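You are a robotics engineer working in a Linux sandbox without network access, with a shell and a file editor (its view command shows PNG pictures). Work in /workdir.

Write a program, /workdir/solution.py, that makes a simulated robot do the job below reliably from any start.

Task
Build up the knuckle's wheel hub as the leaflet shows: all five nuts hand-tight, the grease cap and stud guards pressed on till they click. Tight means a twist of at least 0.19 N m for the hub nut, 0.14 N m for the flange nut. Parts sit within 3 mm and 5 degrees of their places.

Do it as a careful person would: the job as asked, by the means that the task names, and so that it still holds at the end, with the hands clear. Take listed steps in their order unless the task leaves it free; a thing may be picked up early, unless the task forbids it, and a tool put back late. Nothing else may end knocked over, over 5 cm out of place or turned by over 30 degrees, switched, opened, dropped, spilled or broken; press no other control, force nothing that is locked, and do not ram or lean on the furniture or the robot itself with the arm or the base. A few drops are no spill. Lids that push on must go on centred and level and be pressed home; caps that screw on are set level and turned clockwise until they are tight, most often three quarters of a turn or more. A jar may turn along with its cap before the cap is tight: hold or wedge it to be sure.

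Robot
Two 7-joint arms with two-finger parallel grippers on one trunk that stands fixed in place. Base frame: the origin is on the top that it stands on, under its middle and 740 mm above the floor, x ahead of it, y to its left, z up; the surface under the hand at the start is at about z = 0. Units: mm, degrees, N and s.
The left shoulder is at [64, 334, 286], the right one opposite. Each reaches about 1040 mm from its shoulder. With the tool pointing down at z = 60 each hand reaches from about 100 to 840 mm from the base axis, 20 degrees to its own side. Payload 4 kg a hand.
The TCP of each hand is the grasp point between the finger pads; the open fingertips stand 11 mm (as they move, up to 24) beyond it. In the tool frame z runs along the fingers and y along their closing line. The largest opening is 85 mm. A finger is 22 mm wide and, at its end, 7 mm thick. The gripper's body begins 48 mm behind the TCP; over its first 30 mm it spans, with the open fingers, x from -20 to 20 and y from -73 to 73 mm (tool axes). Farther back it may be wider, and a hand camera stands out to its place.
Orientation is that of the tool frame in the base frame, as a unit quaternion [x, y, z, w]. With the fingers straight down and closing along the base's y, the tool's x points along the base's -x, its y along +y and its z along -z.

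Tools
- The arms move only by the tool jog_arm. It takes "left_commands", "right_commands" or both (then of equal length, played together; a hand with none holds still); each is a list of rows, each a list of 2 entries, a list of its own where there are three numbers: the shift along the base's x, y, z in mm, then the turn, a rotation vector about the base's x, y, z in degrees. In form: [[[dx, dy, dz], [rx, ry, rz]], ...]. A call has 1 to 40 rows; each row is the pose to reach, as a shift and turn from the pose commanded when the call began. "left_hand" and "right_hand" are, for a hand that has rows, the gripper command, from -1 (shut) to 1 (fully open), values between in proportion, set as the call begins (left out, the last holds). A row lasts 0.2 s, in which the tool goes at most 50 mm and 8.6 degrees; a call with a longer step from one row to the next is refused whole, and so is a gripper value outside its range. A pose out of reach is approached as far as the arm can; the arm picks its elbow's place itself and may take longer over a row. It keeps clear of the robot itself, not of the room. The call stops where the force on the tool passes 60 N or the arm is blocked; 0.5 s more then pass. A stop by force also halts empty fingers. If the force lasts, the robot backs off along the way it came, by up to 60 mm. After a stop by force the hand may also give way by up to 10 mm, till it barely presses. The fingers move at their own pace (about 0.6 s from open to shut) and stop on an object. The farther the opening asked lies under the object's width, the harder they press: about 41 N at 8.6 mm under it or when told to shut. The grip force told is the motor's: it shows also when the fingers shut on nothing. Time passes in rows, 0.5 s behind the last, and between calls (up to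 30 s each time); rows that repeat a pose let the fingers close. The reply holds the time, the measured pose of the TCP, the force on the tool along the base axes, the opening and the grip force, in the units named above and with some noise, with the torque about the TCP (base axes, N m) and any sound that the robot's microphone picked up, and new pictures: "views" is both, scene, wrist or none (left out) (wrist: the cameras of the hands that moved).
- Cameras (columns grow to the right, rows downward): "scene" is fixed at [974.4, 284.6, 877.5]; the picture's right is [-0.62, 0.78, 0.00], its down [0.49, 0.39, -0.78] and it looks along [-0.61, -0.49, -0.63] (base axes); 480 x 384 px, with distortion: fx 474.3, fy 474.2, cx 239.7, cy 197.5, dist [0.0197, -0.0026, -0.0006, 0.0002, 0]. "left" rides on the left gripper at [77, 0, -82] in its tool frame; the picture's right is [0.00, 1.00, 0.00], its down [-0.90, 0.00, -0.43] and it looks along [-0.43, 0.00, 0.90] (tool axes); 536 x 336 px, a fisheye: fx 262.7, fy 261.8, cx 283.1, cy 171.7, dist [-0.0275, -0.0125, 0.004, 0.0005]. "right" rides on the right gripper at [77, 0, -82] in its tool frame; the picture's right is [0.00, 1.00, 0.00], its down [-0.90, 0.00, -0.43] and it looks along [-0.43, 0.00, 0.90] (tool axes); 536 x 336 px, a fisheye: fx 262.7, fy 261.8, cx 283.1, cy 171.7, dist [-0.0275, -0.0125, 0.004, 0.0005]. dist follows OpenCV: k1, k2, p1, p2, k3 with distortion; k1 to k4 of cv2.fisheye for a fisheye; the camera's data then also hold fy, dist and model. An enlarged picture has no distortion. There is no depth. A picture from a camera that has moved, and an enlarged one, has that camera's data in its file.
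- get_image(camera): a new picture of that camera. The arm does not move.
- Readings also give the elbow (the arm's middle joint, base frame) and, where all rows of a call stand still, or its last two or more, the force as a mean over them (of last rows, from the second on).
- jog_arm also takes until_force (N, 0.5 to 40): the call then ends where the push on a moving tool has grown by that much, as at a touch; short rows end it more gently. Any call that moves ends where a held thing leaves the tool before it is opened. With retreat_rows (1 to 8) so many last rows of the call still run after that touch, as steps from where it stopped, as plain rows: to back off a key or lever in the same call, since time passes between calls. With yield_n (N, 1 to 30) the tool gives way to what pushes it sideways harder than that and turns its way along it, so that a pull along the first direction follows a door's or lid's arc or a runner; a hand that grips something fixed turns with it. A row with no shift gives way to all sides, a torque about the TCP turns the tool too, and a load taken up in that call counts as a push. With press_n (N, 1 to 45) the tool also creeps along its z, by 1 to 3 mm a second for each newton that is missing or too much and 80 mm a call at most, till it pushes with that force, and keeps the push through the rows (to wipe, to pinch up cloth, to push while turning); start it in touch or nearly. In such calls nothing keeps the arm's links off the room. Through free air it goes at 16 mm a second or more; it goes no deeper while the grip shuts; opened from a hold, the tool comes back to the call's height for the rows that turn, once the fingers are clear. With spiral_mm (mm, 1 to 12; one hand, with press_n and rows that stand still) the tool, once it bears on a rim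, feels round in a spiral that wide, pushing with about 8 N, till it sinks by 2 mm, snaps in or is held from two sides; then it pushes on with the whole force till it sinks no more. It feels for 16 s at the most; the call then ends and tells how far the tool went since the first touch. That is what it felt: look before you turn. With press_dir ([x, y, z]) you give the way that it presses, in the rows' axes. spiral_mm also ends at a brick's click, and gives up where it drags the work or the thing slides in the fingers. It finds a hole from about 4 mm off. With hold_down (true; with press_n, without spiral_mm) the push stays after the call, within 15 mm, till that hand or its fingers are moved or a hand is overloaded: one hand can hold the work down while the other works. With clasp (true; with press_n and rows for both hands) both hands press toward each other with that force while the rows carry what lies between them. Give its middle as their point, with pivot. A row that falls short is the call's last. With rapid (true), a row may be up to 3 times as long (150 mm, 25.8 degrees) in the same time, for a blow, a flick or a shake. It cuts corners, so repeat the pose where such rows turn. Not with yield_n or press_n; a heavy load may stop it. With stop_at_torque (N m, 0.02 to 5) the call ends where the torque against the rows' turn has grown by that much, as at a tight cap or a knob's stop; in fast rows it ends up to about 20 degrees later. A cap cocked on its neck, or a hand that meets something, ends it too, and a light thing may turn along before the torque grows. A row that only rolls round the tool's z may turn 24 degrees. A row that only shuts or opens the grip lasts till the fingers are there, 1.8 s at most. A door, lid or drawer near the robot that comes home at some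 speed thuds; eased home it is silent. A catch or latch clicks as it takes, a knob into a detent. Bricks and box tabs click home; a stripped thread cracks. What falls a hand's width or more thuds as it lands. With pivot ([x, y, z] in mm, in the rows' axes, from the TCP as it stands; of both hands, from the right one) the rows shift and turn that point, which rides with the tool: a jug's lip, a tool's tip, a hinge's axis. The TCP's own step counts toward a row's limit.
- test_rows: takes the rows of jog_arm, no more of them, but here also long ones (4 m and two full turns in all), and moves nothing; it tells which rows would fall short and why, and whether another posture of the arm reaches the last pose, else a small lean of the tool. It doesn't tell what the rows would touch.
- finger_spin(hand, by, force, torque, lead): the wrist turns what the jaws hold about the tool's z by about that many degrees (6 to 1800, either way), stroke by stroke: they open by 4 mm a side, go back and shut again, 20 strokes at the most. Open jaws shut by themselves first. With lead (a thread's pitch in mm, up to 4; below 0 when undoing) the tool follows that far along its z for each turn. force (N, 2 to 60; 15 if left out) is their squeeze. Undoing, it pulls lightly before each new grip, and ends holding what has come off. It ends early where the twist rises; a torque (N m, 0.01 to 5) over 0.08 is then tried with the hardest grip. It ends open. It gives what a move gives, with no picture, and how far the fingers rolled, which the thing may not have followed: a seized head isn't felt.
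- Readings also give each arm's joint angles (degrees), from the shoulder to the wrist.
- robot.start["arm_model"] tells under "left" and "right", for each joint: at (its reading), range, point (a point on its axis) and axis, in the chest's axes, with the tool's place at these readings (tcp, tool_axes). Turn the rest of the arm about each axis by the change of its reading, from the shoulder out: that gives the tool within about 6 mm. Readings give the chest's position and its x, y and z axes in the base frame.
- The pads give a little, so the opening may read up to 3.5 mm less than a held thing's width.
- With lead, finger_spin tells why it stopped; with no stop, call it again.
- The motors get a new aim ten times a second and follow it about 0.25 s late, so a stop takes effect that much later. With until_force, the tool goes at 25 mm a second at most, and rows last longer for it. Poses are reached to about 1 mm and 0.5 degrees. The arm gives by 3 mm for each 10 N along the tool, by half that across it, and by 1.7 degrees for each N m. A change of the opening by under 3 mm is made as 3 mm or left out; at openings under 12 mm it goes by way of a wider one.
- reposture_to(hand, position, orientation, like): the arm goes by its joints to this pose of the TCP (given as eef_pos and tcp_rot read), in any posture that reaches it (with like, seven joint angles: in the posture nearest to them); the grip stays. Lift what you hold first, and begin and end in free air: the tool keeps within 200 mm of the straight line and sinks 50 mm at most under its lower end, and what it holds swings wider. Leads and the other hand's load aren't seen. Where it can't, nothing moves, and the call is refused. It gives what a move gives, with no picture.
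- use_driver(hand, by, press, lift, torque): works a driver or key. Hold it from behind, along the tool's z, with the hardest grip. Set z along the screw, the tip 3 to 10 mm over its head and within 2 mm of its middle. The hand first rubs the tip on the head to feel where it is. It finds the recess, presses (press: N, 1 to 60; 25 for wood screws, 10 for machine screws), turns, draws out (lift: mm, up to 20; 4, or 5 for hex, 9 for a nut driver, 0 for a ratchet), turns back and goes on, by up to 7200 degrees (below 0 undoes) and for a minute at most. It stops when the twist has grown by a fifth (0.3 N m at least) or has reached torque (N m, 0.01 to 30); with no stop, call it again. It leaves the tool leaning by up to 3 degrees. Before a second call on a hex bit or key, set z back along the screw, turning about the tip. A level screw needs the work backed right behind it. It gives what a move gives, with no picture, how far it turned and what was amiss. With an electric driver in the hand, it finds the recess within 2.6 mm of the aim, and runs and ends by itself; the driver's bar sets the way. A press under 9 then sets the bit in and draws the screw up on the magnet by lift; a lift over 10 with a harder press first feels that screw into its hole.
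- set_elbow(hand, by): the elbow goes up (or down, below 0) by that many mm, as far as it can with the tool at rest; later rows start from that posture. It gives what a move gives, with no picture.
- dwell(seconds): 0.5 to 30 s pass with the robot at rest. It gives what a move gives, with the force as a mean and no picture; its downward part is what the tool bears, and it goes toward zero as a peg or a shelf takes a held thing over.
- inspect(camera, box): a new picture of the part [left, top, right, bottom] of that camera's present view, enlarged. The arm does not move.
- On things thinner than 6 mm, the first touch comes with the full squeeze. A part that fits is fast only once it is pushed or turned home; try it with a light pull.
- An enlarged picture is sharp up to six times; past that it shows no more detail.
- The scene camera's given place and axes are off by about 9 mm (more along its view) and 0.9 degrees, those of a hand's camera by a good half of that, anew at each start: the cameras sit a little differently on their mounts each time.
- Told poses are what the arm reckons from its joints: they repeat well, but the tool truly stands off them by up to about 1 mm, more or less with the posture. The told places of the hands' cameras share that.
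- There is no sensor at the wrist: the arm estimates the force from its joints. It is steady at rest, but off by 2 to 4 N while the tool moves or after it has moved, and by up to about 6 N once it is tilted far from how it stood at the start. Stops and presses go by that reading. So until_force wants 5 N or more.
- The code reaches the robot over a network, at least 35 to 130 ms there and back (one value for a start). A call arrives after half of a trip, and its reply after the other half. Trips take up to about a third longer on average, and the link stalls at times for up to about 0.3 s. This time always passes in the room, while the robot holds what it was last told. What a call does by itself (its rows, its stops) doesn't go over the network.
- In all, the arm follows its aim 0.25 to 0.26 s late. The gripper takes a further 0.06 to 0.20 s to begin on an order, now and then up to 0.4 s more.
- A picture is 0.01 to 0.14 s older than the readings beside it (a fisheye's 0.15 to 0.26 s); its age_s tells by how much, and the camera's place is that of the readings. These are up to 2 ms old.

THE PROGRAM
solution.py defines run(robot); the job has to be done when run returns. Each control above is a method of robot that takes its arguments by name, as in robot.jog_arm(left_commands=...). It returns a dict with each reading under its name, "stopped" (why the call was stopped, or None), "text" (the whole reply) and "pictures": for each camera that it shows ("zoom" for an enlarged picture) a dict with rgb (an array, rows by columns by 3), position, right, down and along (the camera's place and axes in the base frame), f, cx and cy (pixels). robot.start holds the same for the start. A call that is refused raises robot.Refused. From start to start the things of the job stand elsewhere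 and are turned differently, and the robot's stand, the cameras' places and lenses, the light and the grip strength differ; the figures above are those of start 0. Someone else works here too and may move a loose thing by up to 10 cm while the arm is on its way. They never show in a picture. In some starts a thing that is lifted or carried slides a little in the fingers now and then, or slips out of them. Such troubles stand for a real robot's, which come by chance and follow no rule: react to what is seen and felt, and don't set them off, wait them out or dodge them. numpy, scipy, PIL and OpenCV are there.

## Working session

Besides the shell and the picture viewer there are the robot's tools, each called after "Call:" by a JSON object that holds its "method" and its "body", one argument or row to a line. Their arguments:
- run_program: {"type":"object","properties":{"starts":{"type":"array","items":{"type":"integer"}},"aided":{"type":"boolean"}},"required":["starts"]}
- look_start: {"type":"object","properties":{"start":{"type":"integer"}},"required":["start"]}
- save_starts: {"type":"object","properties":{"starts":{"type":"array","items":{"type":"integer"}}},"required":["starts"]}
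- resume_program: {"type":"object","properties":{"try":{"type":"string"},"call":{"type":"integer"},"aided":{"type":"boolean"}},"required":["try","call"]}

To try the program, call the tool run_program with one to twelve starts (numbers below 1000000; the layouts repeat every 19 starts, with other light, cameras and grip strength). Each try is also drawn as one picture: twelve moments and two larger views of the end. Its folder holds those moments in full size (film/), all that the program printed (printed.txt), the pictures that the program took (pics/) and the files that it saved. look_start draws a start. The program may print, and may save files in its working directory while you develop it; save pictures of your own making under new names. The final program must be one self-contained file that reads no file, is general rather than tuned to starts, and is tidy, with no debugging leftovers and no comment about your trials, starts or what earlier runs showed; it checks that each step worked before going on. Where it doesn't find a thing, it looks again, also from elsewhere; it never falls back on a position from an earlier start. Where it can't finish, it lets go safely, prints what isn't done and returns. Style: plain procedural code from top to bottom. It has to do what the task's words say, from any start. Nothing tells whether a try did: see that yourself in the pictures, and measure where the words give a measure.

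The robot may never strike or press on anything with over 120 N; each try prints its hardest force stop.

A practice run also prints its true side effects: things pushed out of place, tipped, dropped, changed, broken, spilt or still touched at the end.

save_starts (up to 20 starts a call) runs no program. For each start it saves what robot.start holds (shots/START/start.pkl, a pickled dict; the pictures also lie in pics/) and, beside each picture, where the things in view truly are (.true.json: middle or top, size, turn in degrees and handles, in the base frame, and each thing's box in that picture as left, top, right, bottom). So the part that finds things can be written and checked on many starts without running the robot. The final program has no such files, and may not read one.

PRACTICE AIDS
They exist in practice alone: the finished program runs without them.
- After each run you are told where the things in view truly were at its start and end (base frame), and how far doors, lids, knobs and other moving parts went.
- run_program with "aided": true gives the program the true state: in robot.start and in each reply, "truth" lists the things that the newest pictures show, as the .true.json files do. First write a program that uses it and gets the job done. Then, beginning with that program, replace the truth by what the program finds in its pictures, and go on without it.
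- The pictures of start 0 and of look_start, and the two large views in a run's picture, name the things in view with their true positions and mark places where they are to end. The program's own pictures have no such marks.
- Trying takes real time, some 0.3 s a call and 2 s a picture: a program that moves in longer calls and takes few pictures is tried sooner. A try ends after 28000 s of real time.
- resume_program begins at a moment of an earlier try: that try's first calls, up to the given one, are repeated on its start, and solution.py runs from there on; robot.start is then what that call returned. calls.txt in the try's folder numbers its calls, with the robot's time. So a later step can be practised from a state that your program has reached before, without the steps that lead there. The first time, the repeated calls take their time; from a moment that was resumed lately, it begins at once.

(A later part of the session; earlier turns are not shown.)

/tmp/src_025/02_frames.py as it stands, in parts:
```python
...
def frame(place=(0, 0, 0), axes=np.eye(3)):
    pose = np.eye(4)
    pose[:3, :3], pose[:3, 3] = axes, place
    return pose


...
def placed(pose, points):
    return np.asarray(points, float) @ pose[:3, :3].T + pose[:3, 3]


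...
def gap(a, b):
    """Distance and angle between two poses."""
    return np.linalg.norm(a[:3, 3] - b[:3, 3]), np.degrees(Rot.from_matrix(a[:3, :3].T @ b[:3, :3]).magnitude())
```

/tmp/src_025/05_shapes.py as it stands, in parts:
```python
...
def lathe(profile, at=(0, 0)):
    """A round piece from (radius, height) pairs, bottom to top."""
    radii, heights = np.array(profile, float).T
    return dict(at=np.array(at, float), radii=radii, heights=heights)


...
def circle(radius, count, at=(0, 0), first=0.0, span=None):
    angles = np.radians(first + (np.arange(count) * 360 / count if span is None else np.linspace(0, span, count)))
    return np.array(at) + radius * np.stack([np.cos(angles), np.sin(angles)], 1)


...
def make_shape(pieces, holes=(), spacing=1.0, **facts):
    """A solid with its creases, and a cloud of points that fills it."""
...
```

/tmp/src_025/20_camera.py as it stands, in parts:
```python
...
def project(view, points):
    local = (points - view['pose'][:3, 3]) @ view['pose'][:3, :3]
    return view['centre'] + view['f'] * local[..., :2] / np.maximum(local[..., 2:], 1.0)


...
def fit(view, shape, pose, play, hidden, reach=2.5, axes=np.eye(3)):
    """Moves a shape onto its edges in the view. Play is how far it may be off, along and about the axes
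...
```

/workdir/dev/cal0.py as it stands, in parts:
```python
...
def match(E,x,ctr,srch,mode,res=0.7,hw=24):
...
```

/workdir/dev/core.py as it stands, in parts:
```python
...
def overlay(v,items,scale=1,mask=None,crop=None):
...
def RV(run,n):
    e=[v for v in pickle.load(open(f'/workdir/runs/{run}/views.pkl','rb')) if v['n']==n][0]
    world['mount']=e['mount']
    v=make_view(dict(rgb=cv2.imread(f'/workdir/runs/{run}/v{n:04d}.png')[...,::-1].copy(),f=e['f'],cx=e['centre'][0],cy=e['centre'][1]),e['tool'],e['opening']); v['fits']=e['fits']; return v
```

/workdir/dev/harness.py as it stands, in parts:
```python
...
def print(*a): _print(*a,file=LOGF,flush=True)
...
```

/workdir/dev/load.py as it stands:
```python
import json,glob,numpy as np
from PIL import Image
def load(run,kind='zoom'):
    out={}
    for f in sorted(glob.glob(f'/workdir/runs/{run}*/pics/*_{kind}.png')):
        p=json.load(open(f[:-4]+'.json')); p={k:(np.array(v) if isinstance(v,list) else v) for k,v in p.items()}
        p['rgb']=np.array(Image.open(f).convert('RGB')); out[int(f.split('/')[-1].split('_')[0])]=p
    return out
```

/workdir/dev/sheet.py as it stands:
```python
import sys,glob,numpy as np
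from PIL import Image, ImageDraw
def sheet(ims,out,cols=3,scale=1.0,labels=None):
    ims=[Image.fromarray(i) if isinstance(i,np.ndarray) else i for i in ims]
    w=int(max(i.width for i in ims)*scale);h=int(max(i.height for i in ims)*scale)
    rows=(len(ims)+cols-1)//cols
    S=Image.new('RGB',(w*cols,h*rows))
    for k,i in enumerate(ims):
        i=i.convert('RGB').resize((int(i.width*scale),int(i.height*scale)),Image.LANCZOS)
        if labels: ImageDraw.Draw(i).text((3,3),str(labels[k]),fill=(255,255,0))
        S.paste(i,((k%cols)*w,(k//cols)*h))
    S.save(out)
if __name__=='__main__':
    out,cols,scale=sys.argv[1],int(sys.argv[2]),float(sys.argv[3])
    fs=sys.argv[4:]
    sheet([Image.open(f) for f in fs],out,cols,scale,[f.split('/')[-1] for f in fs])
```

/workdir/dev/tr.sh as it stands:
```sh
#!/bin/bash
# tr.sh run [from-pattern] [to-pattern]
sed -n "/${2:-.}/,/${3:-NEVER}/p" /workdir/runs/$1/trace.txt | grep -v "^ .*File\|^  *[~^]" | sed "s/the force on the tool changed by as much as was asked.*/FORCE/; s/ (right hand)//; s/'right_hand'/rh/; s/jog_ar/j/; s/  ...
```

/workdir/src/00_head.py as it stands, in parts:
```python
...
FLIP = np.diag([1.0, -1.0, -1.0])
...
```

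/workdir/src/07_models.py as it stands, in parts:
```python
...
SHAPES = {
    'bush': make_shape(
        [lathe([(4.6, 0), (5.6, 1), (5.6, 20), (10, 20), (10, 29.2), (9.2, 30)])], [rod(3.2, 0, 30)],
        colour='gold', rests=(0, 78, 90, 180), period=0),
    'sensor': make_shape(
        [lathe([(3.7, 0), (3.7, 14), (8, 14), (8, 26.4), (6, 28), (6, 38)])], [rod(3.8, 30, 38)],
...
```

Call:
{"method": "resume_program", "body": {
  "try": "026_start66",
  "call": 138,
  "aided": true
}}

```text
start 66: the program ran to its end; ended at 687 s after 272 calls; force stops 0; side effects: none; picture: runs/027_start66/film.png
truly, at the start (base frame, mm): splash shield middle [159.0, -603.0, 8.0], turned -69.0 degrees; bearing unit middle [438.0, -487.0, 24.0], turned 114.0 degrees; grease seal middle [407.0, -620.0, 4.0], turned -104.0 degrees; wheel hub middle [226.0, -140.0, 36.0], turned 22.0 degrees; hub washer middle [215.0, 85.0, 14.0], turned 90.0 degrees; guide bush middle [475.0, -77.0, 15.0], turned 52.0 degrees; guide bush middle [57.0, -239.0, 15.0], turned -178.0 degrees; speed sensor middle [173.0, -221.0, 29.0], turned -165.0 degrees; flange nut middle [403.0, 5.0, 7.0], turned 91.0 degrees; flange nut middle [25.0, -141.0, 7.0], turned 38.0 degrees; flange nut middle [414.0, -274.0, 7.0], turned -102.0 degrees; flange nut middle [425.0, -53.0, 7.0], turned 155.0 degrees; hub nut middle [302.0, 193.0, 7.0], turned -173.0 degrees; grease cap middle [307.0, 89.0, 12.0], turned -57.0 degrees; stud guard middle [388.0, 126.0, 13.0], turned 44.0 degrees; stud guard middle [431.0, -233.0, 13.0], turned -82.0 degrees
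truly, at the end (base frame, mm): splash shield middle [299.0, -316.0, 237.0], turned 90.0 degrees; bearing unit middle [438.0, -487.0, 24.0], turned 114.0 degrees; grease seal middle [407.0, -620.0, 4.0], turned -104.0 degrees; wheel hub middle [226.0, -140.0, 36.0], turned 22.0 degrees; hub washer middle [215.0, 85.0, 14.0], turned 90.0 degrees; guide bush middle [405.0, -234.0, 220.0], turned 38.0 degrees; guide bush middle [405.0, -362.0, 220.0], turned 49.0 degrees; speed sensor middle [274.0, -213.0, 237.0], turned 66.0 degrees; flange nut middle [403.0, 5.0, 7.0], turned 91.0 degrees; flange nut middle [25.0, -141.0, 7.0], turned 38.0 degrees; flange nut middle [414.0, -274.0, 7.0], turned -102.0 degrees; flange nut middle [425.0, -53.0, 7.0], turned 155.0 degrees; hub nut middle [302.0, 193.0, 7.0], turned -173.0 degrees; grease cap middle [307.0, 89.0, 12.0], turned -57.0 degrees; stud guard middle [388.0, 126.0, 13.0], turned 44.0 degrees; stud guard middle [431.0, -233.0, 13.0], turned -82.0 degrees
ST [1.6, -2.0] 0.2 stop [22.7, 3.2, 0.4] [20.   2.7  2.2] [([303.0, -319.0, 259.0], 0)]
ST [-0.5, -0.4] -0.1 free [0.6, 1.0, 0.4] [1.6 0.3 0.2] [([299.0, -316.0, 237.0], 0)]
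ST [-1.6, -0.2] -0.4 free [1.0, 1.4, 0.4] [1.7 0.3 0.1] [([298.0, -316.0, 237.0], 0)]
ST [2.7, 0.2] -0.2 stop [23.6, 2.5, 0.3] [23.2  3.9  0.3] [([302.0, -314.0, 259.0], 0)]
ST [-0.2, -0.5] -0.5 free [0.9, 0.7, 0.4] [1.7 0.4 0.1] [([299.0, -315.0, 237.0], 0)]
ST [-0.3, 0.4] -0.1 free [0.4, 0.3, 0.1] [1.5 0.7 0.1] [([299.0, -315.0, 237.0], 0)]
ST [0.8, -0.2] 0.0 stop [21.0, 0.6, 0.2] [0.9 0.9 2.7] [([299.0, -317.0, 243.0], 10)]
ST [1.2, 0.4] -0.3 free [1.3, 1.0, 0.1] [1.3 0.7 0.2] [([299.0, -315.0, 237.0], 0)]
ST [-0.1, 0.4] 1.0 free [1.4, 0.5, 0.6] [1.3 0.4 0.2] [([299.0, -316.0, 237.0], 0)]
ST [-0.2, -0.2] 0.5 free [0.7, 1.5, 0.4] [1.5 0.5 0.2] [([299.0, -316.0, 237.0], 0)]
ST [-0.7, -0.2] 0.4 free [1.1, 1.2, 0.5] [1.9 0.7 0.2] [([298.0, -316.0, 237.0], 0)]
ST [0.5, 0.1] 0.3 stop [21.0, 0.6, 0.2] [1.7 0.7 0.3] [([299.0, -315.0, 237.0], 0)]
ST [-2.3, 0.8] -0.5 free [0.8, 1.1, 0.4] [1.6 0.1 0.1] [([299.0, -316.0, 237.0], 0)]
ST [-1.3, 0.2] 0.4 free [0.2, 1.3, 0.3] [1.5 0.4 0.1] [([299.0, -316.0, 237.0], 0)]
```

```bash
cd /workdir; dev/tr.sh 027_start66 | grep -B1 -A3 "until_force': 8" | grep -v "look\|^--" | grep -B1 -A1 "until_force" | cut -c1-140; grep -n "243.0" runs/027_start66/trace.txt | head; grep -h -B1 "until_force': 10" runs/02[1-6]*/trace.txt | head -0
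```

```text
154 j 2 t302 [227.5 -342.1 329.2] F [-0.7 -1.6 -2.2] op 3.2 28 q3 -8 
155 j 19 {'until_force': 8} t305 [228.2 -342.7 279.5] F [0.3 -1.9 -0.6] op 3.2 28 q3 -10 stopped in row 15: FORCE
156 j 1 {rh: -0.74} t307 [228.1 -342.7 279.4] F [-0.2 -2. -0.3] op 10.8 0 q3 -10 
--
171 j 2 t332 [237.6 -361.3 328.] F [-0.3 -1.2 -2.3] op 3.2 28 q3 3 
172 j 19 {'until_force': 8} t336 [237.7 -362.4 256.3] F [-1.1 -2. 2.3] op 3.2 28 q3 4 
173 j 1 {rh: -0.74} t337 [237.5 -361.9 255.3] F [-0.6 -1.1 0.8] op 10.8 0 q3 3 
--
190 j 2 t360 [237.3 -362.3 327.] F [-0.6 -0.4 -0.7] op 3.2 28 q3 4 
191 j 18 {'until_force': 8} t364 [237.4 -362.6 256.5] F [1.8 -1.9 2.5] op 3.2 28 q3 4 
192 j 1 {rh: -0.74} t366 [237.4 -362.5 256.8] F [0. -0.2 0.9] op 10.8 0 q3 4 
--
209 j 2 t389 [241.4 -361.6 326.8] F [-0.1 -1.8 -0.9] op 3.2 28 q3 4 
210 j 19 {'until_force': 8} t392 [241.7 -361.9 279.] F [-1.4 -0.7 -0.6] op 3.2 28 q3 4 stopped in row 15: FORCE
211 j 1 {rh: -0.74} t394 [241.7 -361.9 279.] F [-0.9 -0.7 0.1] op 10.8 0 q3 4 
--
228 j 2 t416 [238.9 -361.6 327.1] F [-0.1 -1.1 -2.] op 3.2 27 q3 3 
229 j 19 {'until_force': 8} t421 [238.6 -362.4 256.] F [-2.5 -1.1 3.1] op 3.2 28 q3 3 
230 j 1 {rh: -0.74} t422 [238.4 -362.3 256.1] F [-1.2 -0.9 -0.1] op 10.8 0 q3 3 
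--
247 j 2 t445 [238.5 -361.8 328.2] F [-0.7 -2.1 -0.2] op 3.2 29 q3 3 
248 j 19 {'until_force': 8} t450 [238.3 -362.4 257.] F [-0.4 -2.7 1.2] op 3.2 28 q3 4 
249 j 1 {rh: -0.74} t451 [238.2 -362.4 255.8] F [-0.2 -2.3 0.8] op 10.8 0 q3 4 
--
266 j 2 t474 [240.3 -363.1 326.7] F [-0.7 -2.8 -1.1] op 3.2 28 q3 4 
267 j 18 {'until_force': 8} t478 [239.7 -363.6 276.8] F [-1.3 -0.7 -1.7] op 3.2 28 q3 4 stopped in row 15: FORCE
268 j 1 {rh: -0.74} t479 [240.7 -363. 276.9] F [-0.7 -0.7 0.] op 10.8 0 q3 4 
--
287 j 2 t503 [240.2 -362.4 325.9] F [-0.3 -0.8 -1.2] op 3.2 29 q3 4 
288 j 18 {'until_force': 8} t507 [239.7 -362.8 255.9] F [-3.3 -3.8 1.5] op 3.2 28 q3 4 
289 j 1 {rh: -0.74} t509 [239.6 -362.7 256.3] F [-0.6 -0.7 1.3] op 10.8 0 q3 4 
--
307 j 2 t533 [239.7 -363.1 325.9] F [0. -1. -1.] op 3.2 28 q3 3 
308 j 18 {'until_force': 8} t537 [239.7 -363.7 255.6] F [-0.3 -2.3 2.3] op 3.2 28 q3 4 
309 j 1 {rh: -0.74} t538 [239.8 -363.6 255.5] F [1.2 -0.7 0.6] op 10.8 0 q3 4 
--
326 j 2 t561 [239.2 -363. 326.8] F [0.4 -1. -1.9] op 3.2 28 q3 2 
327 j 18 {'until_force': 8} t565 [239.2 -363.6 256.1] F [-1.5 -2.2 2.3] op 3.2 28 q3 3 
328 j 1 {rh: -0.74} t566 [239.3 -363.6 254.9] F [-1.1 -2. 0.8] op 10.8 0 q3 3 
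--
346 j 2 t590 [238.6 -363.4 326.4] F [0.5 -0.7 -1.7] op 3.2 28 q3 3 
347 j 18 {'until_force': 8} t594 [238.6 -363.7 255.9] F [0.3 -2.1 1.8] op 3.2 28 q3 3 
348 j 1 {rh: -0.74} t595 [238.4 -363.4 255.] F [-0.2 -1.1 0.6] op 10.8 0 q3 3 
--
365 j 2 t618 [240.2 -363.1 328.4] F [-1. -0.2 -0.9] op 3.2 28 q3 3 
366 j 19 {'until_force': 8} t622 [239.7 -363.5 278.2] F [-1.8 -1.9 0.1] op 3.2 28 q3 4 stopped in row 16: FORCE
367 j 1 {rh: -0.74} t623 [240.4 -362.8 278.3] F [0. -1.5 0.5] op 10.8 0 q3 4 
--
384 j 2 t646 [235.8 -361.3 326.8] F [0.3 -0.6 -1.] op 3.2 28 q3 2 
385 j 18 {'until_force': 8} t650 [237.3 -362.2 256.3] F [0.6 -2.9 1.] op 3.2 28 q3 3 
386 j 1 {rh: -0.74} t651 [236.2 -361.1 255.] F [-1.3 -1.2 2.] op 10.8 0 q3 3 
--
403 j 2 t674 [238.7 -362.8 327.9] F [-0.6 -0.7 -1.4] op 3.2 28 q3 4 
404 j 19 {'until_force': 8} t679 [238.4 -363.8 256.8] F [-0.7 -2.2 1.4] op 3.2 28 q3 4 
405 j 1 {rh: -0.74} t680 [238.5 -363.5 255.8] F [-0.3 -1.3 0.5] op 10.8 0 q3 4 
188:   TRUTH splash shield [299.0, -317.0, 243.0] 90.0 10 [218.0, 269.0]
190:ST [0.8, -0.2] 0.0 stop [21.0, 0.6, 0.2] [0.9 0.9 2.7] [([299.0, -317.0, 243.0], 10)]
```

```bash
cd /workdir; python3 - <<'EOF'
import glob,re,collections
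picks=collections.Counter(); slips=collections.Counter(); det=collections.defaultdict(list)
for f in sorted(glob.glob('runs/02[0-6]_*/trace.txt')):
    last=None
    for l in open(f):
        m=re.match(r'\s+PICK ([a-z ]+) \[(.*?)\].*tilt (\d+) slant (\d+) askew (\d+)',l)
        if m: picks[m[1]]+=1; last=m
        if l.startswith('Going on') and ('left the tool' in l or 'slipped out' in l) and last:
            slips[last[1]]+=1; det[last[1]].append((f[5:16],last[2].split()[-1],last[3],last[5]))
for k in picks: print(k,picks[k],slips[k],det[k])
EOF
python3 - <<'EOF'
import glob,json,collections
for s in range(19):
    fs=glob.glob(f'/workdir/shots/{s}/pics/*.true.json')
    seen={}
    for f in fs:
        for t in json.load(open(f)):
            if isinstance(t,dict) and ('bush' in t['name'] or 'sensor' in t['name']): seen[tuple(t['centre'])]=(t['name'][-6:],t['centre'][2],t.get('tilt'))
    print(s,list(seen.values()))
EOF
```

```text
bush 105 9 [('020_start24', '-0.', '0', '0'), ('021_start30', '0.', '0', '0'), ('022_start50', '0.2', '0', '15'), ('022_start50', '4.9', '78', '40'), ('025_start0/', '0.2', '0', '0'), ('025_start19', '5.', '78', '30'), ('026_start65', '2.1', '0', '0'), ('026_start73', '0.3', '0', '20'), ('026_start74', '-0.3', '0', '0')]
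cap 21 0 []
sensor 180 1 [('020_start30', '220.', '31', '15')]
shield 34 1 [('026_start75', '2.6', '0', '0')]
bearing 29 2 [('026_start75', '0.3', '0', '0'), ('026_start75', '0.3', '0', '0')]
flange nut 118 4 [('021_start30', '-0.5', '0', '0'), ('021_start31', '0.1', '0', '15'), ('026_start63', '-1.4', '0', '24'), ('026_start74', '-0.1', '0', '40')]
seal 27 1 [('021_start21', '0.2', '0', '0')]
hub 48 9 [('021_start30', '14.1', '52', '90'), ('021_start31', '17.3', '59', '10'), ('021_start31', '16.6', '58', '10'), ('021_start31', '15.9', '59', '10'), ('026_start59', '1.6', '0', '20'), ('026_start69', '13.3', '56', '30'), ('026_start73', '0.2', '0', '0'), ('026_start73', '0.', '0', '0'), ('026_start73', '2.9', '0', '0')]
washer 48 1 [('022_start47', '12.', '0', '0')]
hub nut 26 4 [('021_start21', '-0.5', '0', '20'), ('021_start21', '-0.5', '0', '20'), ('021_start21', '-0.5', '0', '20'), ('026_start76', '-1.2', '0', '35')]
guard 116 2 [('021_start21', '2.4', '0', '0'), ('022_start45', '-0.1', '0', '0')]
0 []
1 []
2 []
3 []
4 []
5 []
6 []
7 []
8 []
9 []
10 []
11 []
12 []
13 []
14 []
15 []
16 []
17 []
18 []
```

```bash
cd /workdir; export OMP_NUM_THREADS=1 OPENBLAS_NUM_THREADS=1; cat dev/core.py; dev/tr.sh 026_start95 "=== step 14" "=== step 18" | grep "PICK\|INHAND\|TRUTH\|ONSEAT\|look\|Going\|click\|snap\|===" | cut -c1-150 | head -120
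```

```text
import glob,sys,pickle,time,json
sys.path.insert(0,'/workdir/dev')
exec(''.join(open(f).read() for f in sorted(glob.glob('/workdir/src/*.py'))))
from sheet import sheet
np.set_printoptions(precision=2,suppress=True,linewidth=170)
NOM=frame([77,0,-82],Rot.from_matrix(np.array([[0,1,0],[-.9033,0,-.429],[-.429,0,.9033]]).T).as_matrix())
def mount_from(x): return NOM@frame(x[:3],Rot.from_rotvec(x[3:6],degrees=True).as_matrix())
def mount_to(M):
    D=np.linalg.inv(NOM)@M; return np.r_[D[:3,3],Rot.from_matrix(D[:3,:3]).as_rotvec(degrees=True)]
world["mount"]=mount_from([0.87,5.43,-3.4,-0.53,0.72,-0.43])
def V(e):
    s=e['state'];h=e['hand']
    return make_view(e['pic'],frame(s[h+'_eef_pos'],Rot.from_quat(s[h+'_tcp_rot']).as_matrix()),s[h+'_opening'])
def L(run): return [e for e in pickle.load(open(glob.glob(f'/workdir/runs/{run}*/log.pkl')[0],'rb')) if e['box'] is not None]
def overlay(v,items,scale=1,mask=None,crop=None):
    im=cv2.resize((255*(v['rgb']/255.)**.8).astype(np.uint8),None,fx=scale,fy=scale,interpolation=cv2.INTER_CUBIC)
    if mask is not None:
        m=cv2.resize(mask.astype(np.uint8),None,fx=scale,fy=scale,interpolation=cv2.INTER_NEAREST)
        im[cv2.morphologyEx(m,cv2.MORPH_GRADIENT,np.ones((2,2)))>0]=(0,160,255)
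    U=[]
    for sh,P in items:
        sh=SHAPES[sh] if isinstance(sh,str) else sh
        p,t,_=visible_edges(v,sh,P,np.zeros_like(v['fingers']) if mask is None else mask)
        for u in project(v,placed(P,p)):
            q=np.round((u+.5)*scale-.5).astype(int); U.append(q); im[q[1]:q[1]+1+(scale>1),q[0]:q[0]+1+(scale>1)]=(255,0,0) if sh.get('colour') not in('red','bronze') else (0,255,0)
    if crop and U:
        U=np.array(U); c=(U.min(0)+U.max(0))//2; r=int((U.max(0)-U.min(0)).max()*.56)
        im=cv2.resize(cv2.getRectSubPix(im,(2*r,2*r),(float(c[0]),float(c[1]))),(crop,crop),interpolation=cv2.INTER_AREA)
    return im
def pr(P):
    return np.r_[P[:3,3],heading(P[:3,0]),angle_between(P[:3,2],Z)]
from load import load
def V6(p):
    R=Rot.from_matrix(np.array([p[k] for k in('right','down','along')]).T).as_matrix()
    return make_view(p,frame(p['position'],R)@np.linalg.inv(NOM),85)
TR={'shield':[upright(255,-596.5,0,-2)],'bearing':[upright(405,-465,0,-82)],'seal':[upright(410,-659)],'hub':[upright(409,-74,0,98)],'washer':[upright(215,85,12)],
 'bush':[upright(485,-288),upright(80,-175)],'sensor':[upright(195,176)],'flange nut':[upright(158,-145,0,40),upright(244,10,0,-170),upright(294,-160,0,-123),upright(450,162,0,-13)],
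 'hub nut':[upright(314,173,0,-91)],'cap':[upright(420,-288)],'guard':[upright(281,-61),upright(373,92)]}
def part_views():
    out={}
    vs=[V6(p) for p in load('006').values() if p['rgb'].shape[0]==536]+[V(e) for e in L('007') if e['pic']['rgb'].shape[0]==536]
    for v in vs:
        for k,Ps in TR.items():
            for P in Ps:
                u=project(v,placed(P,SHAPES[k]['hull']))
                if u.min()>-40 and u.max()<576 and np.ptp(u,axis=0).max()>150: out.setdefault(k,[]).append((v,P))
    return out
NAMES={'splash shield':'shield','bearing unit':'bearing','grease seal':'seal','wheel hub':'hub','hub washer':'washer','guide bush':'bush','speed sensor':'sensor','flange nut':'flange nut','hub nut':'hub nut','grease cap':'cap','stud guard':'guard'}
def true_parts(s):
    out=[]
    for t in json.load(open(f'/workdir/shots/{s%19}/pics/000_scene.true.json'))['things']:
        k=NAMES[t['name']]; R=turn(Z,t['yaw'])
        out.append((k,frame(np.array(t['centre'])-R@SHAPES[k]['middle'],R),t['tilt']))
    return out
def survey_views(s,run='013',tags=('S',)):
    E=[e for e in pickle.load(open(f'/workdir/runs/{run}_start{s}/log.pkl','rb'))]
    world['mount']=E[0]['mount']; world['knuckle']=E[0]['K']
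    return [V(e) for e in E if e['tag'] in tags]
def report(s,verbose=False):
    T=true_parts(s); used=set(); msg=[]; errs=[]
    for k,P,tilt in T:
        c=placed(P,SHAPES[k]['middle']); m=[(np.linalg.norm(placed(t['pose'],SHAPES[k]['middle'])-c),i) for i,t in enumerate(things) if t['kind']==k]
        if not m or min(m)[0]>12: msg.append(f'MISS {k} {c.round()}'); continue
        d,i=min(m); used.add(i); tl=angle_between(things[i]['pose'][:3,2],Z); errs.append(things[i]['score'])
        if abs(tl-tilt)>8 or (d>3 and k!='shield'): msg.append(f'OFF {k} {c.round()} d{d:.1f} tilt {tl:.0f}/{tilt} s{things[i]["score"]:.2f}')
    rest=[t for i,t in enumerate(things) if i not in used]
    msg.append('fix '+' '.join(f"{t['kind']}:{t['score']:.2f}" for t in rest if t['kind'] in FIXTURES))
    g=[t for t in rest if t['kind']=='guard']
    msg.append('guards '+' '.join(f"{t['pose'][:2,3].round()}/{angle_between(t['pose'][:3,2],Z):.0f}" for t in g))
    for t in rest:
        if t['kind'] not in FIXTURES+('guard',): msg.append(f"EXTRA {t['kind']} {t['pose'][:3,3].round()} tilt {angle_between(t['pose'][:3,2],Z):.0f} s{t['score']:.2f}")
    print(s,'minscore %.2f'%min(errs),' | '.join(msg))
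SEATS=[('bush',upright(90,64,205)),('bush',upright(90,-64,205)),
 ('sensor',frame([-41,87,237],turn(Z,114.5)@turn(Y,31))@upright(0,0,-19)),('shield',upright(0,0,229,90)),('bearing',upright(0,0,206,90))]+[('flange nut',upright(x,y,237)) for x,y in STUDS]+[('seal',upright(0,0,250)),('hub',upright(0,0,208)),('washer',upright(0,0,272)),('hub nut',upright(0,0,275)),('cap',upright(0,0,270))]+[('guard',upright(x,y,262)) for x,y in WHEEL_STUDS]
TILTED={0:('bush',None),2:('sensor',None),9:('hub',None),11:('hub',None),12:('hub',None)}
def load_layout(s):
    things.clear(); fitted.clear()
    if s in (0,1,2,6,8,9,11,12):
        try: things[:]=pickle.load(open(f'/tmp/things{s}.pkl','rb')); survey_views(s,tags=())
        except FileNotFoundError:
            learn_wood(survey_views(s,tags=('K0',))[0])
            for v in survey_views(s): take_stock(v)
            pickle.dump(things,open(f'/tmp/things{s}.pkl','wb'))
        return
    dy=50 if s==17 else 0; world['knuckle']=upright(315,-300+dy)
    for k,P,t in true_parts(s):
        if k=='shield': P=shield_true(s)
        things.append(dict(kind=k,pose=P))
    for k,P in (('rack',upright(325,-35+dy)),('washer rest',upright(215,85+dy)),('hub holder',upright(215,-65+dy))): things.append(dict(kind=k,pose=P))
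def shield_true(s):
    return [P for k,P,t in true_parts(s) if k=='shield'][0]
def RV(run,n):
    e=[v for v in pickle.load(open(f'/workdir/runs/{run}/views.pkl','rb')) if v['n']==n][0]
    world['mount']=e['mount']
    v=make_view(dict(rgb=cv2.imread(f'/workdir/runs/{run}/v{n:04d}.png')[...,::-1].copy(),f=e['f'],cx=e['centre'][0],cy=e['centre'][1]),e['tool'],e['opening']); v['fits']=e['fits']; return v
=== step 14 call 551 wall 2540 guard
 PICK guard [406.6 -227.3 -0.3] yaw 0.0 axis [0. -0.] tilt 0 slant 35 askew 35
555 look
560 look
 INHAND guard shift [-1.4 0.1 2.] turn [0. 2.8 -0.8] rel [90. 71.9 55.1] yaw -179.9 axis [2.1 0.5] q 0.87
 PICK guard [467.3 -143.3 -0.1] yaw 0.2 axis [0. -0.] tilt 0 slant 0 askew 0
572 look
 TRUTH stud guard [408.0, -538.0, 9.0] -31.0 90 [-3.0, 21.0]
579 look
 TRUTH stud guard [408.0, -538.0, 9.0] -31.0 90 [-3.0, 21.0]
 INHAND guard shift [-0.7 0.1 -0.5] turn [-0. -3.6 -0.] rel [152.6 155.6 32.9] yaw -0.7 axis [3.3 2.1] q 0.81
581 look
 TRUTH stud guard [408.0, -538.0, 9.0] -31.0 90 [-3.0, 21.0]
 INHAND guard shift [0.1 -0. 0.] turn [0. 0.2 0.1] rel [34.2 34.2 295.1] yaw -30.0 axis [-0.2 0.1] q 0.79
586 look
 TRUTH stud guard [408.0, -538.0, 9.0] -31.0 90 [-3.0, 21.0]
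 INHAND guard shift [-0.1 0.1 1.3] turn [-0.2 5.8 0.2] rel [35.4 34.4 267.5] yaw -30.3 axis [-5.8 0.2] q 0.80
587 j 10 {'press_n': 28, 'press_dir': [-0.0, -0.0, -1.0]} t2050 [348.8 -265.1 292.9] F [-3.1 -0.9 28.2] op 17.2 40 q3 7 heard: snap
593 look
 TRUTH stud guard [408.0, -538.0, 9.0] -31.0 90 [-3.0, 21.0]
 ONSEAT guard ('[33.6 34.4 265.9] yaw -0.0 axis [2.5 0.1]', array([0.3, 1.1, 2.5])) q 0.75
=== step 15 call 593 wall 2654 guard
 PICK guard [428.2 -44.7 -0.8] yaw 0.2 axis [0.1 0.] tilt 0 slant 0 askew 0
597 look
 TRUTH stud guard [408.0, -538.0, 9.0] -31.0 90 [-3.0, 21.0]
602 look
 TRUTH stud guard [408.0, -538.0, 9.0] -31.0 90 [-3.0, 21.0]
 INHAND guard shift [-0.2 0.1 0.1] turn [0. -3.5 0.] rel [113.8 255.1 32.] yaw -1.1 axis [2.5 2.4] q 0.77
605 look
 TRUTH stud guard [408.0, -538.0, 9.0] -31.0 90 [-3.0, 21.0]
 INHAND guard shift [0.1 0. 1.3] turn [0. 6.4 0.] rel [-34.6 34.5 294.1] yaw -60.6 axis [-5.7 1.6] q 0.78
608 look
 TRUTH stud guard [408.0, -538.0, 9.0] -31.0 90 [-3.0, 21.0]
 INHAND guard shift [-0. -0. -0.] turn [-0.1 -0.1 0.1] rel [-34.1 35. 285.4] yaw -60.1 axis [-0. -0.2] q 0.76
611 look
 TRUTH stud guard [408.0, -538.0, 9.0] -31.0 90 [-3.0, 21.0]
 INHAND guard shift [-0.1 -0. 0.3] turn [0. 0.3 -0.1] rel [-35.1 35.1 267.1] yaw -60.0 axis [-0.1 0.3] q 0.74
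612 j 10 {'press_n': 28, 'press_dir': [-0.0, -0.0, -1.0]} t2088 [282.3 -264.9 294.3] F [-4.5 -3.2 28.8] op 17.2 40 q3 14 heard: snap
618 look
 TRUTH stud guard [408.0, -538.0, 9.0] -31.0 90 [-3.0, 21.0]
 ONSEAT guard ('[-35.8 35. 266.3] yaw -0.2 axis [2.5 0.1]', array([0.8, 1.3, 2.5])) q 0.72
=== step 16 call 618 wall 2718 guard
 PICK guard [416.3 -524.6 13.9] yaw -103.0 axis [-28.5 -49.7] tilt 90 slant 50 askew 40
623 look
 TRUTH stud guard [408.0, -538.0, 9.0] -31.0 90 [-3.0, 21.0]
628 look
 TRUTH stud guard [408.0, -539.0, 38.0] -32.0 89 [26.0, 50.0]
 INHAND guard shift [0.2 0.1 0.] turn [0. 0.3 -0.3] rel [99.2 -229.7 37.2] yaw -82.7 axis [-29. -49.4] q 0.78
633 look
 TRUTH stud guard [280.0, -335.0, 308.0] -136.0 178 [294.0, 321.0]
 INHAND guard shift [-0. -0.1 -0.] turn [0. -0.4 -0.4] rel [-35.1 -34.2 295.9] yaw 75.4 axis [-0.2 -0.4] q 0.70
636 look
 TRUTH stud guard [281.0, -336.0, 300.0] -137.0 178 [287.0, 314.0]
 INHAND guard shift [-0.1 -0.4 0.6] turn [0.1 6.2 -1.6] rel [-33.1 -35.1 288.3] yaw 76.1 axis [0.6 6.4] q 0.66
639 look
 TRUTH stud guard [281.0, -336.0, 300.0] -137.0 178 [287.0, 314.0]
 INHAND guard shift [-0.7 0. 1.3] turn [-0. 0.2 0.6] rel [-33. -33.7 287.8] yaw 75.6 axis [0.9 6.2] q 0.71
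641 look
 TRUTH stud guard [280.0, -336.0, 308.0] -137.0 177 [295.0, 321.0]
 INHAND guard shift [-0.4 0.3 0.2] turn [-0. -1.8 1.2] rel [-34.1 -33.3 295.3] yaw 74.7 axis [1.6 4.6] q 0.68
644 look
 TRUTH stud guard [279.0, -339.0, 300.0] -137.0 177 [287.0, 314.0]
 INHAND guard shift [-0. 0.2 -0.] turn [-0. -0. 0.3] rel [-35. -35.2 287.8] yaw 74.6 axis [0.3 -0.3] q 0.69
647 look
 TRUTH stud guard [280.0, -341.0, 300.0] -138.0 177 [287.0, 314.0]
 INHAND guard shift [-0.2 0.1 0.] turn [0. -0.9 -0.1] rel [-34.2 -36.7 288.] yaw 73.6 axis [-0.3 -1.5] q 0.78
649 look
 TRUTH stud guard [280.0, -341.0, 307.0] -138.0 178 [294.0, 320.0]
 INHAND guard shift [-0. 0. 0.] turn [0. -0.1 -0.1] rel [-34. -37.3 294.8] yaw 73.9 axis [-0.3 -0.9] q 0.79
653 look
 TRUTH stud guard [279.0, -338.0, 300.0] -137.0 179 [287.0, 313.0]
 INHAND guard shift [0. 0.2 0.] turn [-0. 0. 0.4] rel [-34.8 -34.5 287.9] yaw 74.7 axis [0.4 -0.] q 0.79
656 look
 TRUTH stud guard [279.0, -340.0, 300.0] -136.0 179 [287.0, 313.0]
 INHAND guard shift [-0. 0. -0.] turn [-0. 0. -0.] rel [-34.7 -35.6 287.8] yaw 74.9 axis [0.3 -0.] q 0.81
Going on after trouble with the guard: the guard does not go onto its seat
664 look
 ONSEAT guard None q 0.28
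 PICK guard [384.5 -535.3 1.] yaw 60.8 axis [-0.2 -0.2] tilt 0 slant 0 askew 0
668 look
Going on after trouble with the guard: the guard is no longer where it was
672 look
 ONSEAT guard None q 0.35
 PICK guard [384.1 -97.1 25.5] yaw 179.9 axis [0.1 0.] tilt 180 slant 45 askew 135
676 look
681 look
 INHAND guard shift [-1.4 0.2 -0.6] turn [0. -4.7 0.2] rel [68.9 202.5 30.4] yaw -2.3 axis [4. 2.2] q 0.82
686 look
 INHAND guard shift [0. 0.1 0.] turn [-0. 0. 0.2] rel [-35.1 -34.6 296.1] yaw -150.4 axis [0. 0.1] q 0.78
690 look
 INHAND guard shift [-0.1 -0. 0.] turn [0. -0.5 -0.1] rel [-34.7 -33.9 267.9] yaw -150.5 axis [-0.8 -1.] q 0.77
691 j 10 {'press_n': 28, 'press_dir': [-0.0, -0.0, -1.0]} t2270 [279. -337. 295.8] F [-5.2 0.1 29.4] op 16.8 40 q3 30 heard: snap
698 look
 ONSEAT guard ('[-35.6 -34.1 266.3] yaw 0.0 axis [2.5 0.]', array([0.8, 1. , 2.5])) q 0.74
=== step 17 call 698 wall 3109 guard
 PICK guard [382.7 -538.4 26.5] yaw 179.8 axis [-0.1 -0.] tilt 180 slant 50 askew 130
702 look
707 look
 TRUTH stud guard [382.0, -539.0, 44.0] -151.0 180 [31.0, 57.0]
 INHAND guard shift [-0.2 -0. -0.2] turn [-0. 0.5 -0.6] rel [66.9 -239.9 57.] yaw -179.8 axis [0.5 -0.2] q 0.72
 PICK guard [391.4 -549.3 16.] yaw 149.8 axis [-28.7 -49.6] tilt 90 slant 50 askew 40
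717 look
 TRUTH stud guard [385.0, -560.0, 9.0] 148.0 90 [-3.0, 20.0]
723 look
 TRUTH stud guard [386.0, -560.0, 40.0] 148.0 90 [28.0, 52.0]
 INHAND guard shift [2.8 -0. -2.3] turn [0. 5.5 -0.3] rel [77.3 -250.7 41.4] yaw 17.3 axis [-30.1 -48.8] q 0.76
728 look
 TRUTH stud guard [350.0, -334.0, 308.0] 2.0 1 [295.0, 321.0]
 INHAND guard shift [0.1 -0.1 -0.1] turn [0. -0.2 -0.2] rel [34.9 -34.7 296.4] yaw 135.3 axis [0.1 -0.] q 0.73
731 look
 TRUTH stud guard [350.0, -334.0, 280.0] 2.0 1 [267.0, 292.0]
 INHAND guard shift [0. -0. 0.] turn [0. -0. -0.1] rel [35.1 -35.3 268.1] yaw 134.9 axis [0.1 -0.1] q 0.79
732 j 10 {'press_n': 28, 'press_dir': [-0.0, -0.0, -1.0]} t2358 [360.9 -345.5 291.8] F [1.1 -0.1 28.] op 17.2 40 q3 7 heard: snap
738 look
 TRUTH stud guard [350.0, -335.0, 278.0] 3.0 0 [266.0, 291.0]
 ONSEAT guard ('[33.5 -35.1 265.9] yaw 0.2 axis [2.3 -0.1]', array([0.3, 1.2, 2.3])) q 0.72
=== step 18 call 738 wall 3212 
```

```bash
cd /workdir; export OMP_NUM_THREADS=1 OPENBLAS_NUM_THREADS=1; cat > /tmp/a.py <<'EOF'
exec(open('/workdir/dev/core.py').read())
ims=[];ns=[623,628,633,717,723,728,676,681,702,707,579,738]
for n in ns:
    v=RV('026_start95',n); f=[x for x in v['fits'] if x[0]=='guard']
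    cam=v['pose'][:3,3]; P=min(f,key=lambda x:np.linalg.norm(project(v,placed(x[2],[0,0,12]))-268))[2]
    u=project(v,placed(P,SHAPES['guard']['hull'])); c=(u.min(0)+u.max(0))/2; r=int(np.ptp(u,axis=0).max()*.7)
    im=cv2.getRectSubPix(v['rgb'],(2*r,2*r),(float(c[0]),float(c[1]))); ims.append(cv2.resize(im,(330,330),interpolation=cv2.INTER_CUBIC))
sheet(ims,'/tmp/s.png',4,1,ns)
EOF
python3 /tmp/a.py
```

```text
(no output)
```

View /tmp/s.png

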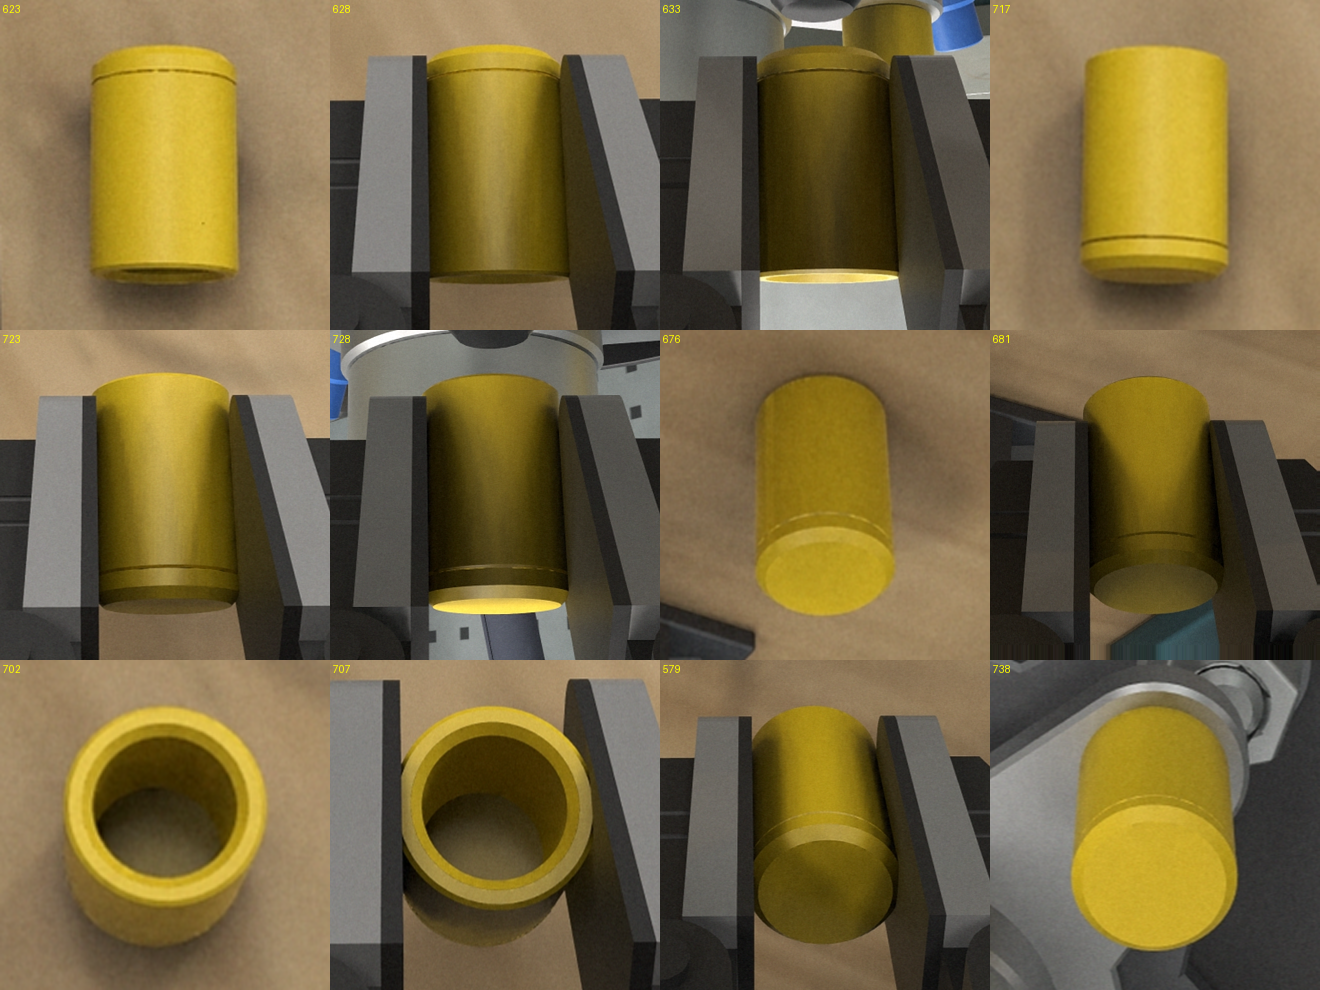

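```bash
cd /workdir; export OMP_NUM_THREADS=1 OPENBLAS_NUM_THREADS=1; cat > /tmp/a.py <<'EOF'
exec(open('/workdir/dev/core.py').read())
from scipy.optimize import minimize
ns=[623,717,676,702,628,723,579,738,681,707]
FL=frame([0,0,25],FLIP)
D=[]
for n in ns:
    v=RV('026_start95',n); f=[x for x in v['fits'] if x[0]=='guard']
    P=min(f,key=lambda x:np.linalg.norm(project(v,placed(x[2],[0,0,12]))-268))[2]
    if n in (623,628): P=P@FL
    D.append((v,P))
def model(R,H,cr,cz,seam,rm,ri):
    return make_shape([lathe([(R,0),(R,seam),(R-0.25,seam),(R-0.25,seam+.01),(R,H-cz),(R-cr,H)])],[lathe([(rm,0),(ri,rm-ri),(ri,22)])],spacing=.7)
def model(R,H,cr,cz,seam,rm,ri):
    s=make_shape([lathe([(R,0),(R,H-cz),(R-cr,H)])],[lathe([(rm,0),(ri,rm-ri),(ri,22)])],spacing=1)
    c=circle(1,54); s['creases']=tuple(np.vstack(p) for p in zip(s['creases'],(np.c_[R*c,np.full(54,seam)],np.c_[-c[:,1],c[:,0],np.zeros(54)],np.c_[c,np.zeros(54)])))
    return s
def score(x,show=False):
    s=model(*x); qs=[]; ims=[]
    for k,(v,P) in enumerate(D):
        play=[2,2,3,3,3,3] if ns[k] not in (676,702,738) else [2,2,2,.3,.3,1]
        if ns[k]==738: P=frame(P[:3,3])
        Q,q=fit(v,s,P,play,v['fingers'],1.0); qs.append(q)
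        if show: ims.append(overlay(v,[(s,Q)],2,crop=330)); print(ns[k],'%.2f'%q,(np.linalg.inv(P)@Q)[:3,3],gap(P,Q)[1].round(1))
    if show: sheet(ims,'/tmp/s.png',4,1,ns)
    return np.mean(qs)
x=np.array([8.55,25,1.1,1.1,22,7.3,6.15]); best=score(x); print(best)
for step in (.2,.1,.1):
    for i in range(7):
        for d in (step,-step):
            while True:
                y=x.copy(); y[i]+=d; q=score(y)
                if q>best+1e-4: x,best=y,q
                else: break
    print(x,best)
score(x,True)
EOF
time python3 /tmp/a.py
```

```text
0.7052806345273472
[ 8.75 25.    1.1   1.1  22.    7.1   6.15] 0.7226798822632161
[ 8.55 25.1   1.1   1.2  22.1   7.1   6.15] 0.7592350832990352
[ 8.55 25.1   1.1   1.2  22.1   7.1   6.15] 0.7592350832990352
623 0.80 [-1.67  0.15 -0.14] 0.4
717 0.68 [0.03 0.04 0.06] 1.1
676 0.87 [0.63 0.41 0.91] 0.1
702 0.88 [ 0.12 -0.13 -0.93] 0.2
628 0.71 [-2.63 -0.13 -0.34] 0.6
723 0.87 [-0.53  0.04  0.09] 0.8
579 0.64 [1.21 0.91 2.54] 0.7
738 0.86 [ 0.76 -0.01  1.42] 0.0
681 0.50 [0.88 0.53 0.9 ] 1.8
707 0.79 [ 0.02 -0.01 -0.49] 0.7
real	0m7.561s
user	0m7.263s
sys	0m0.299s
```

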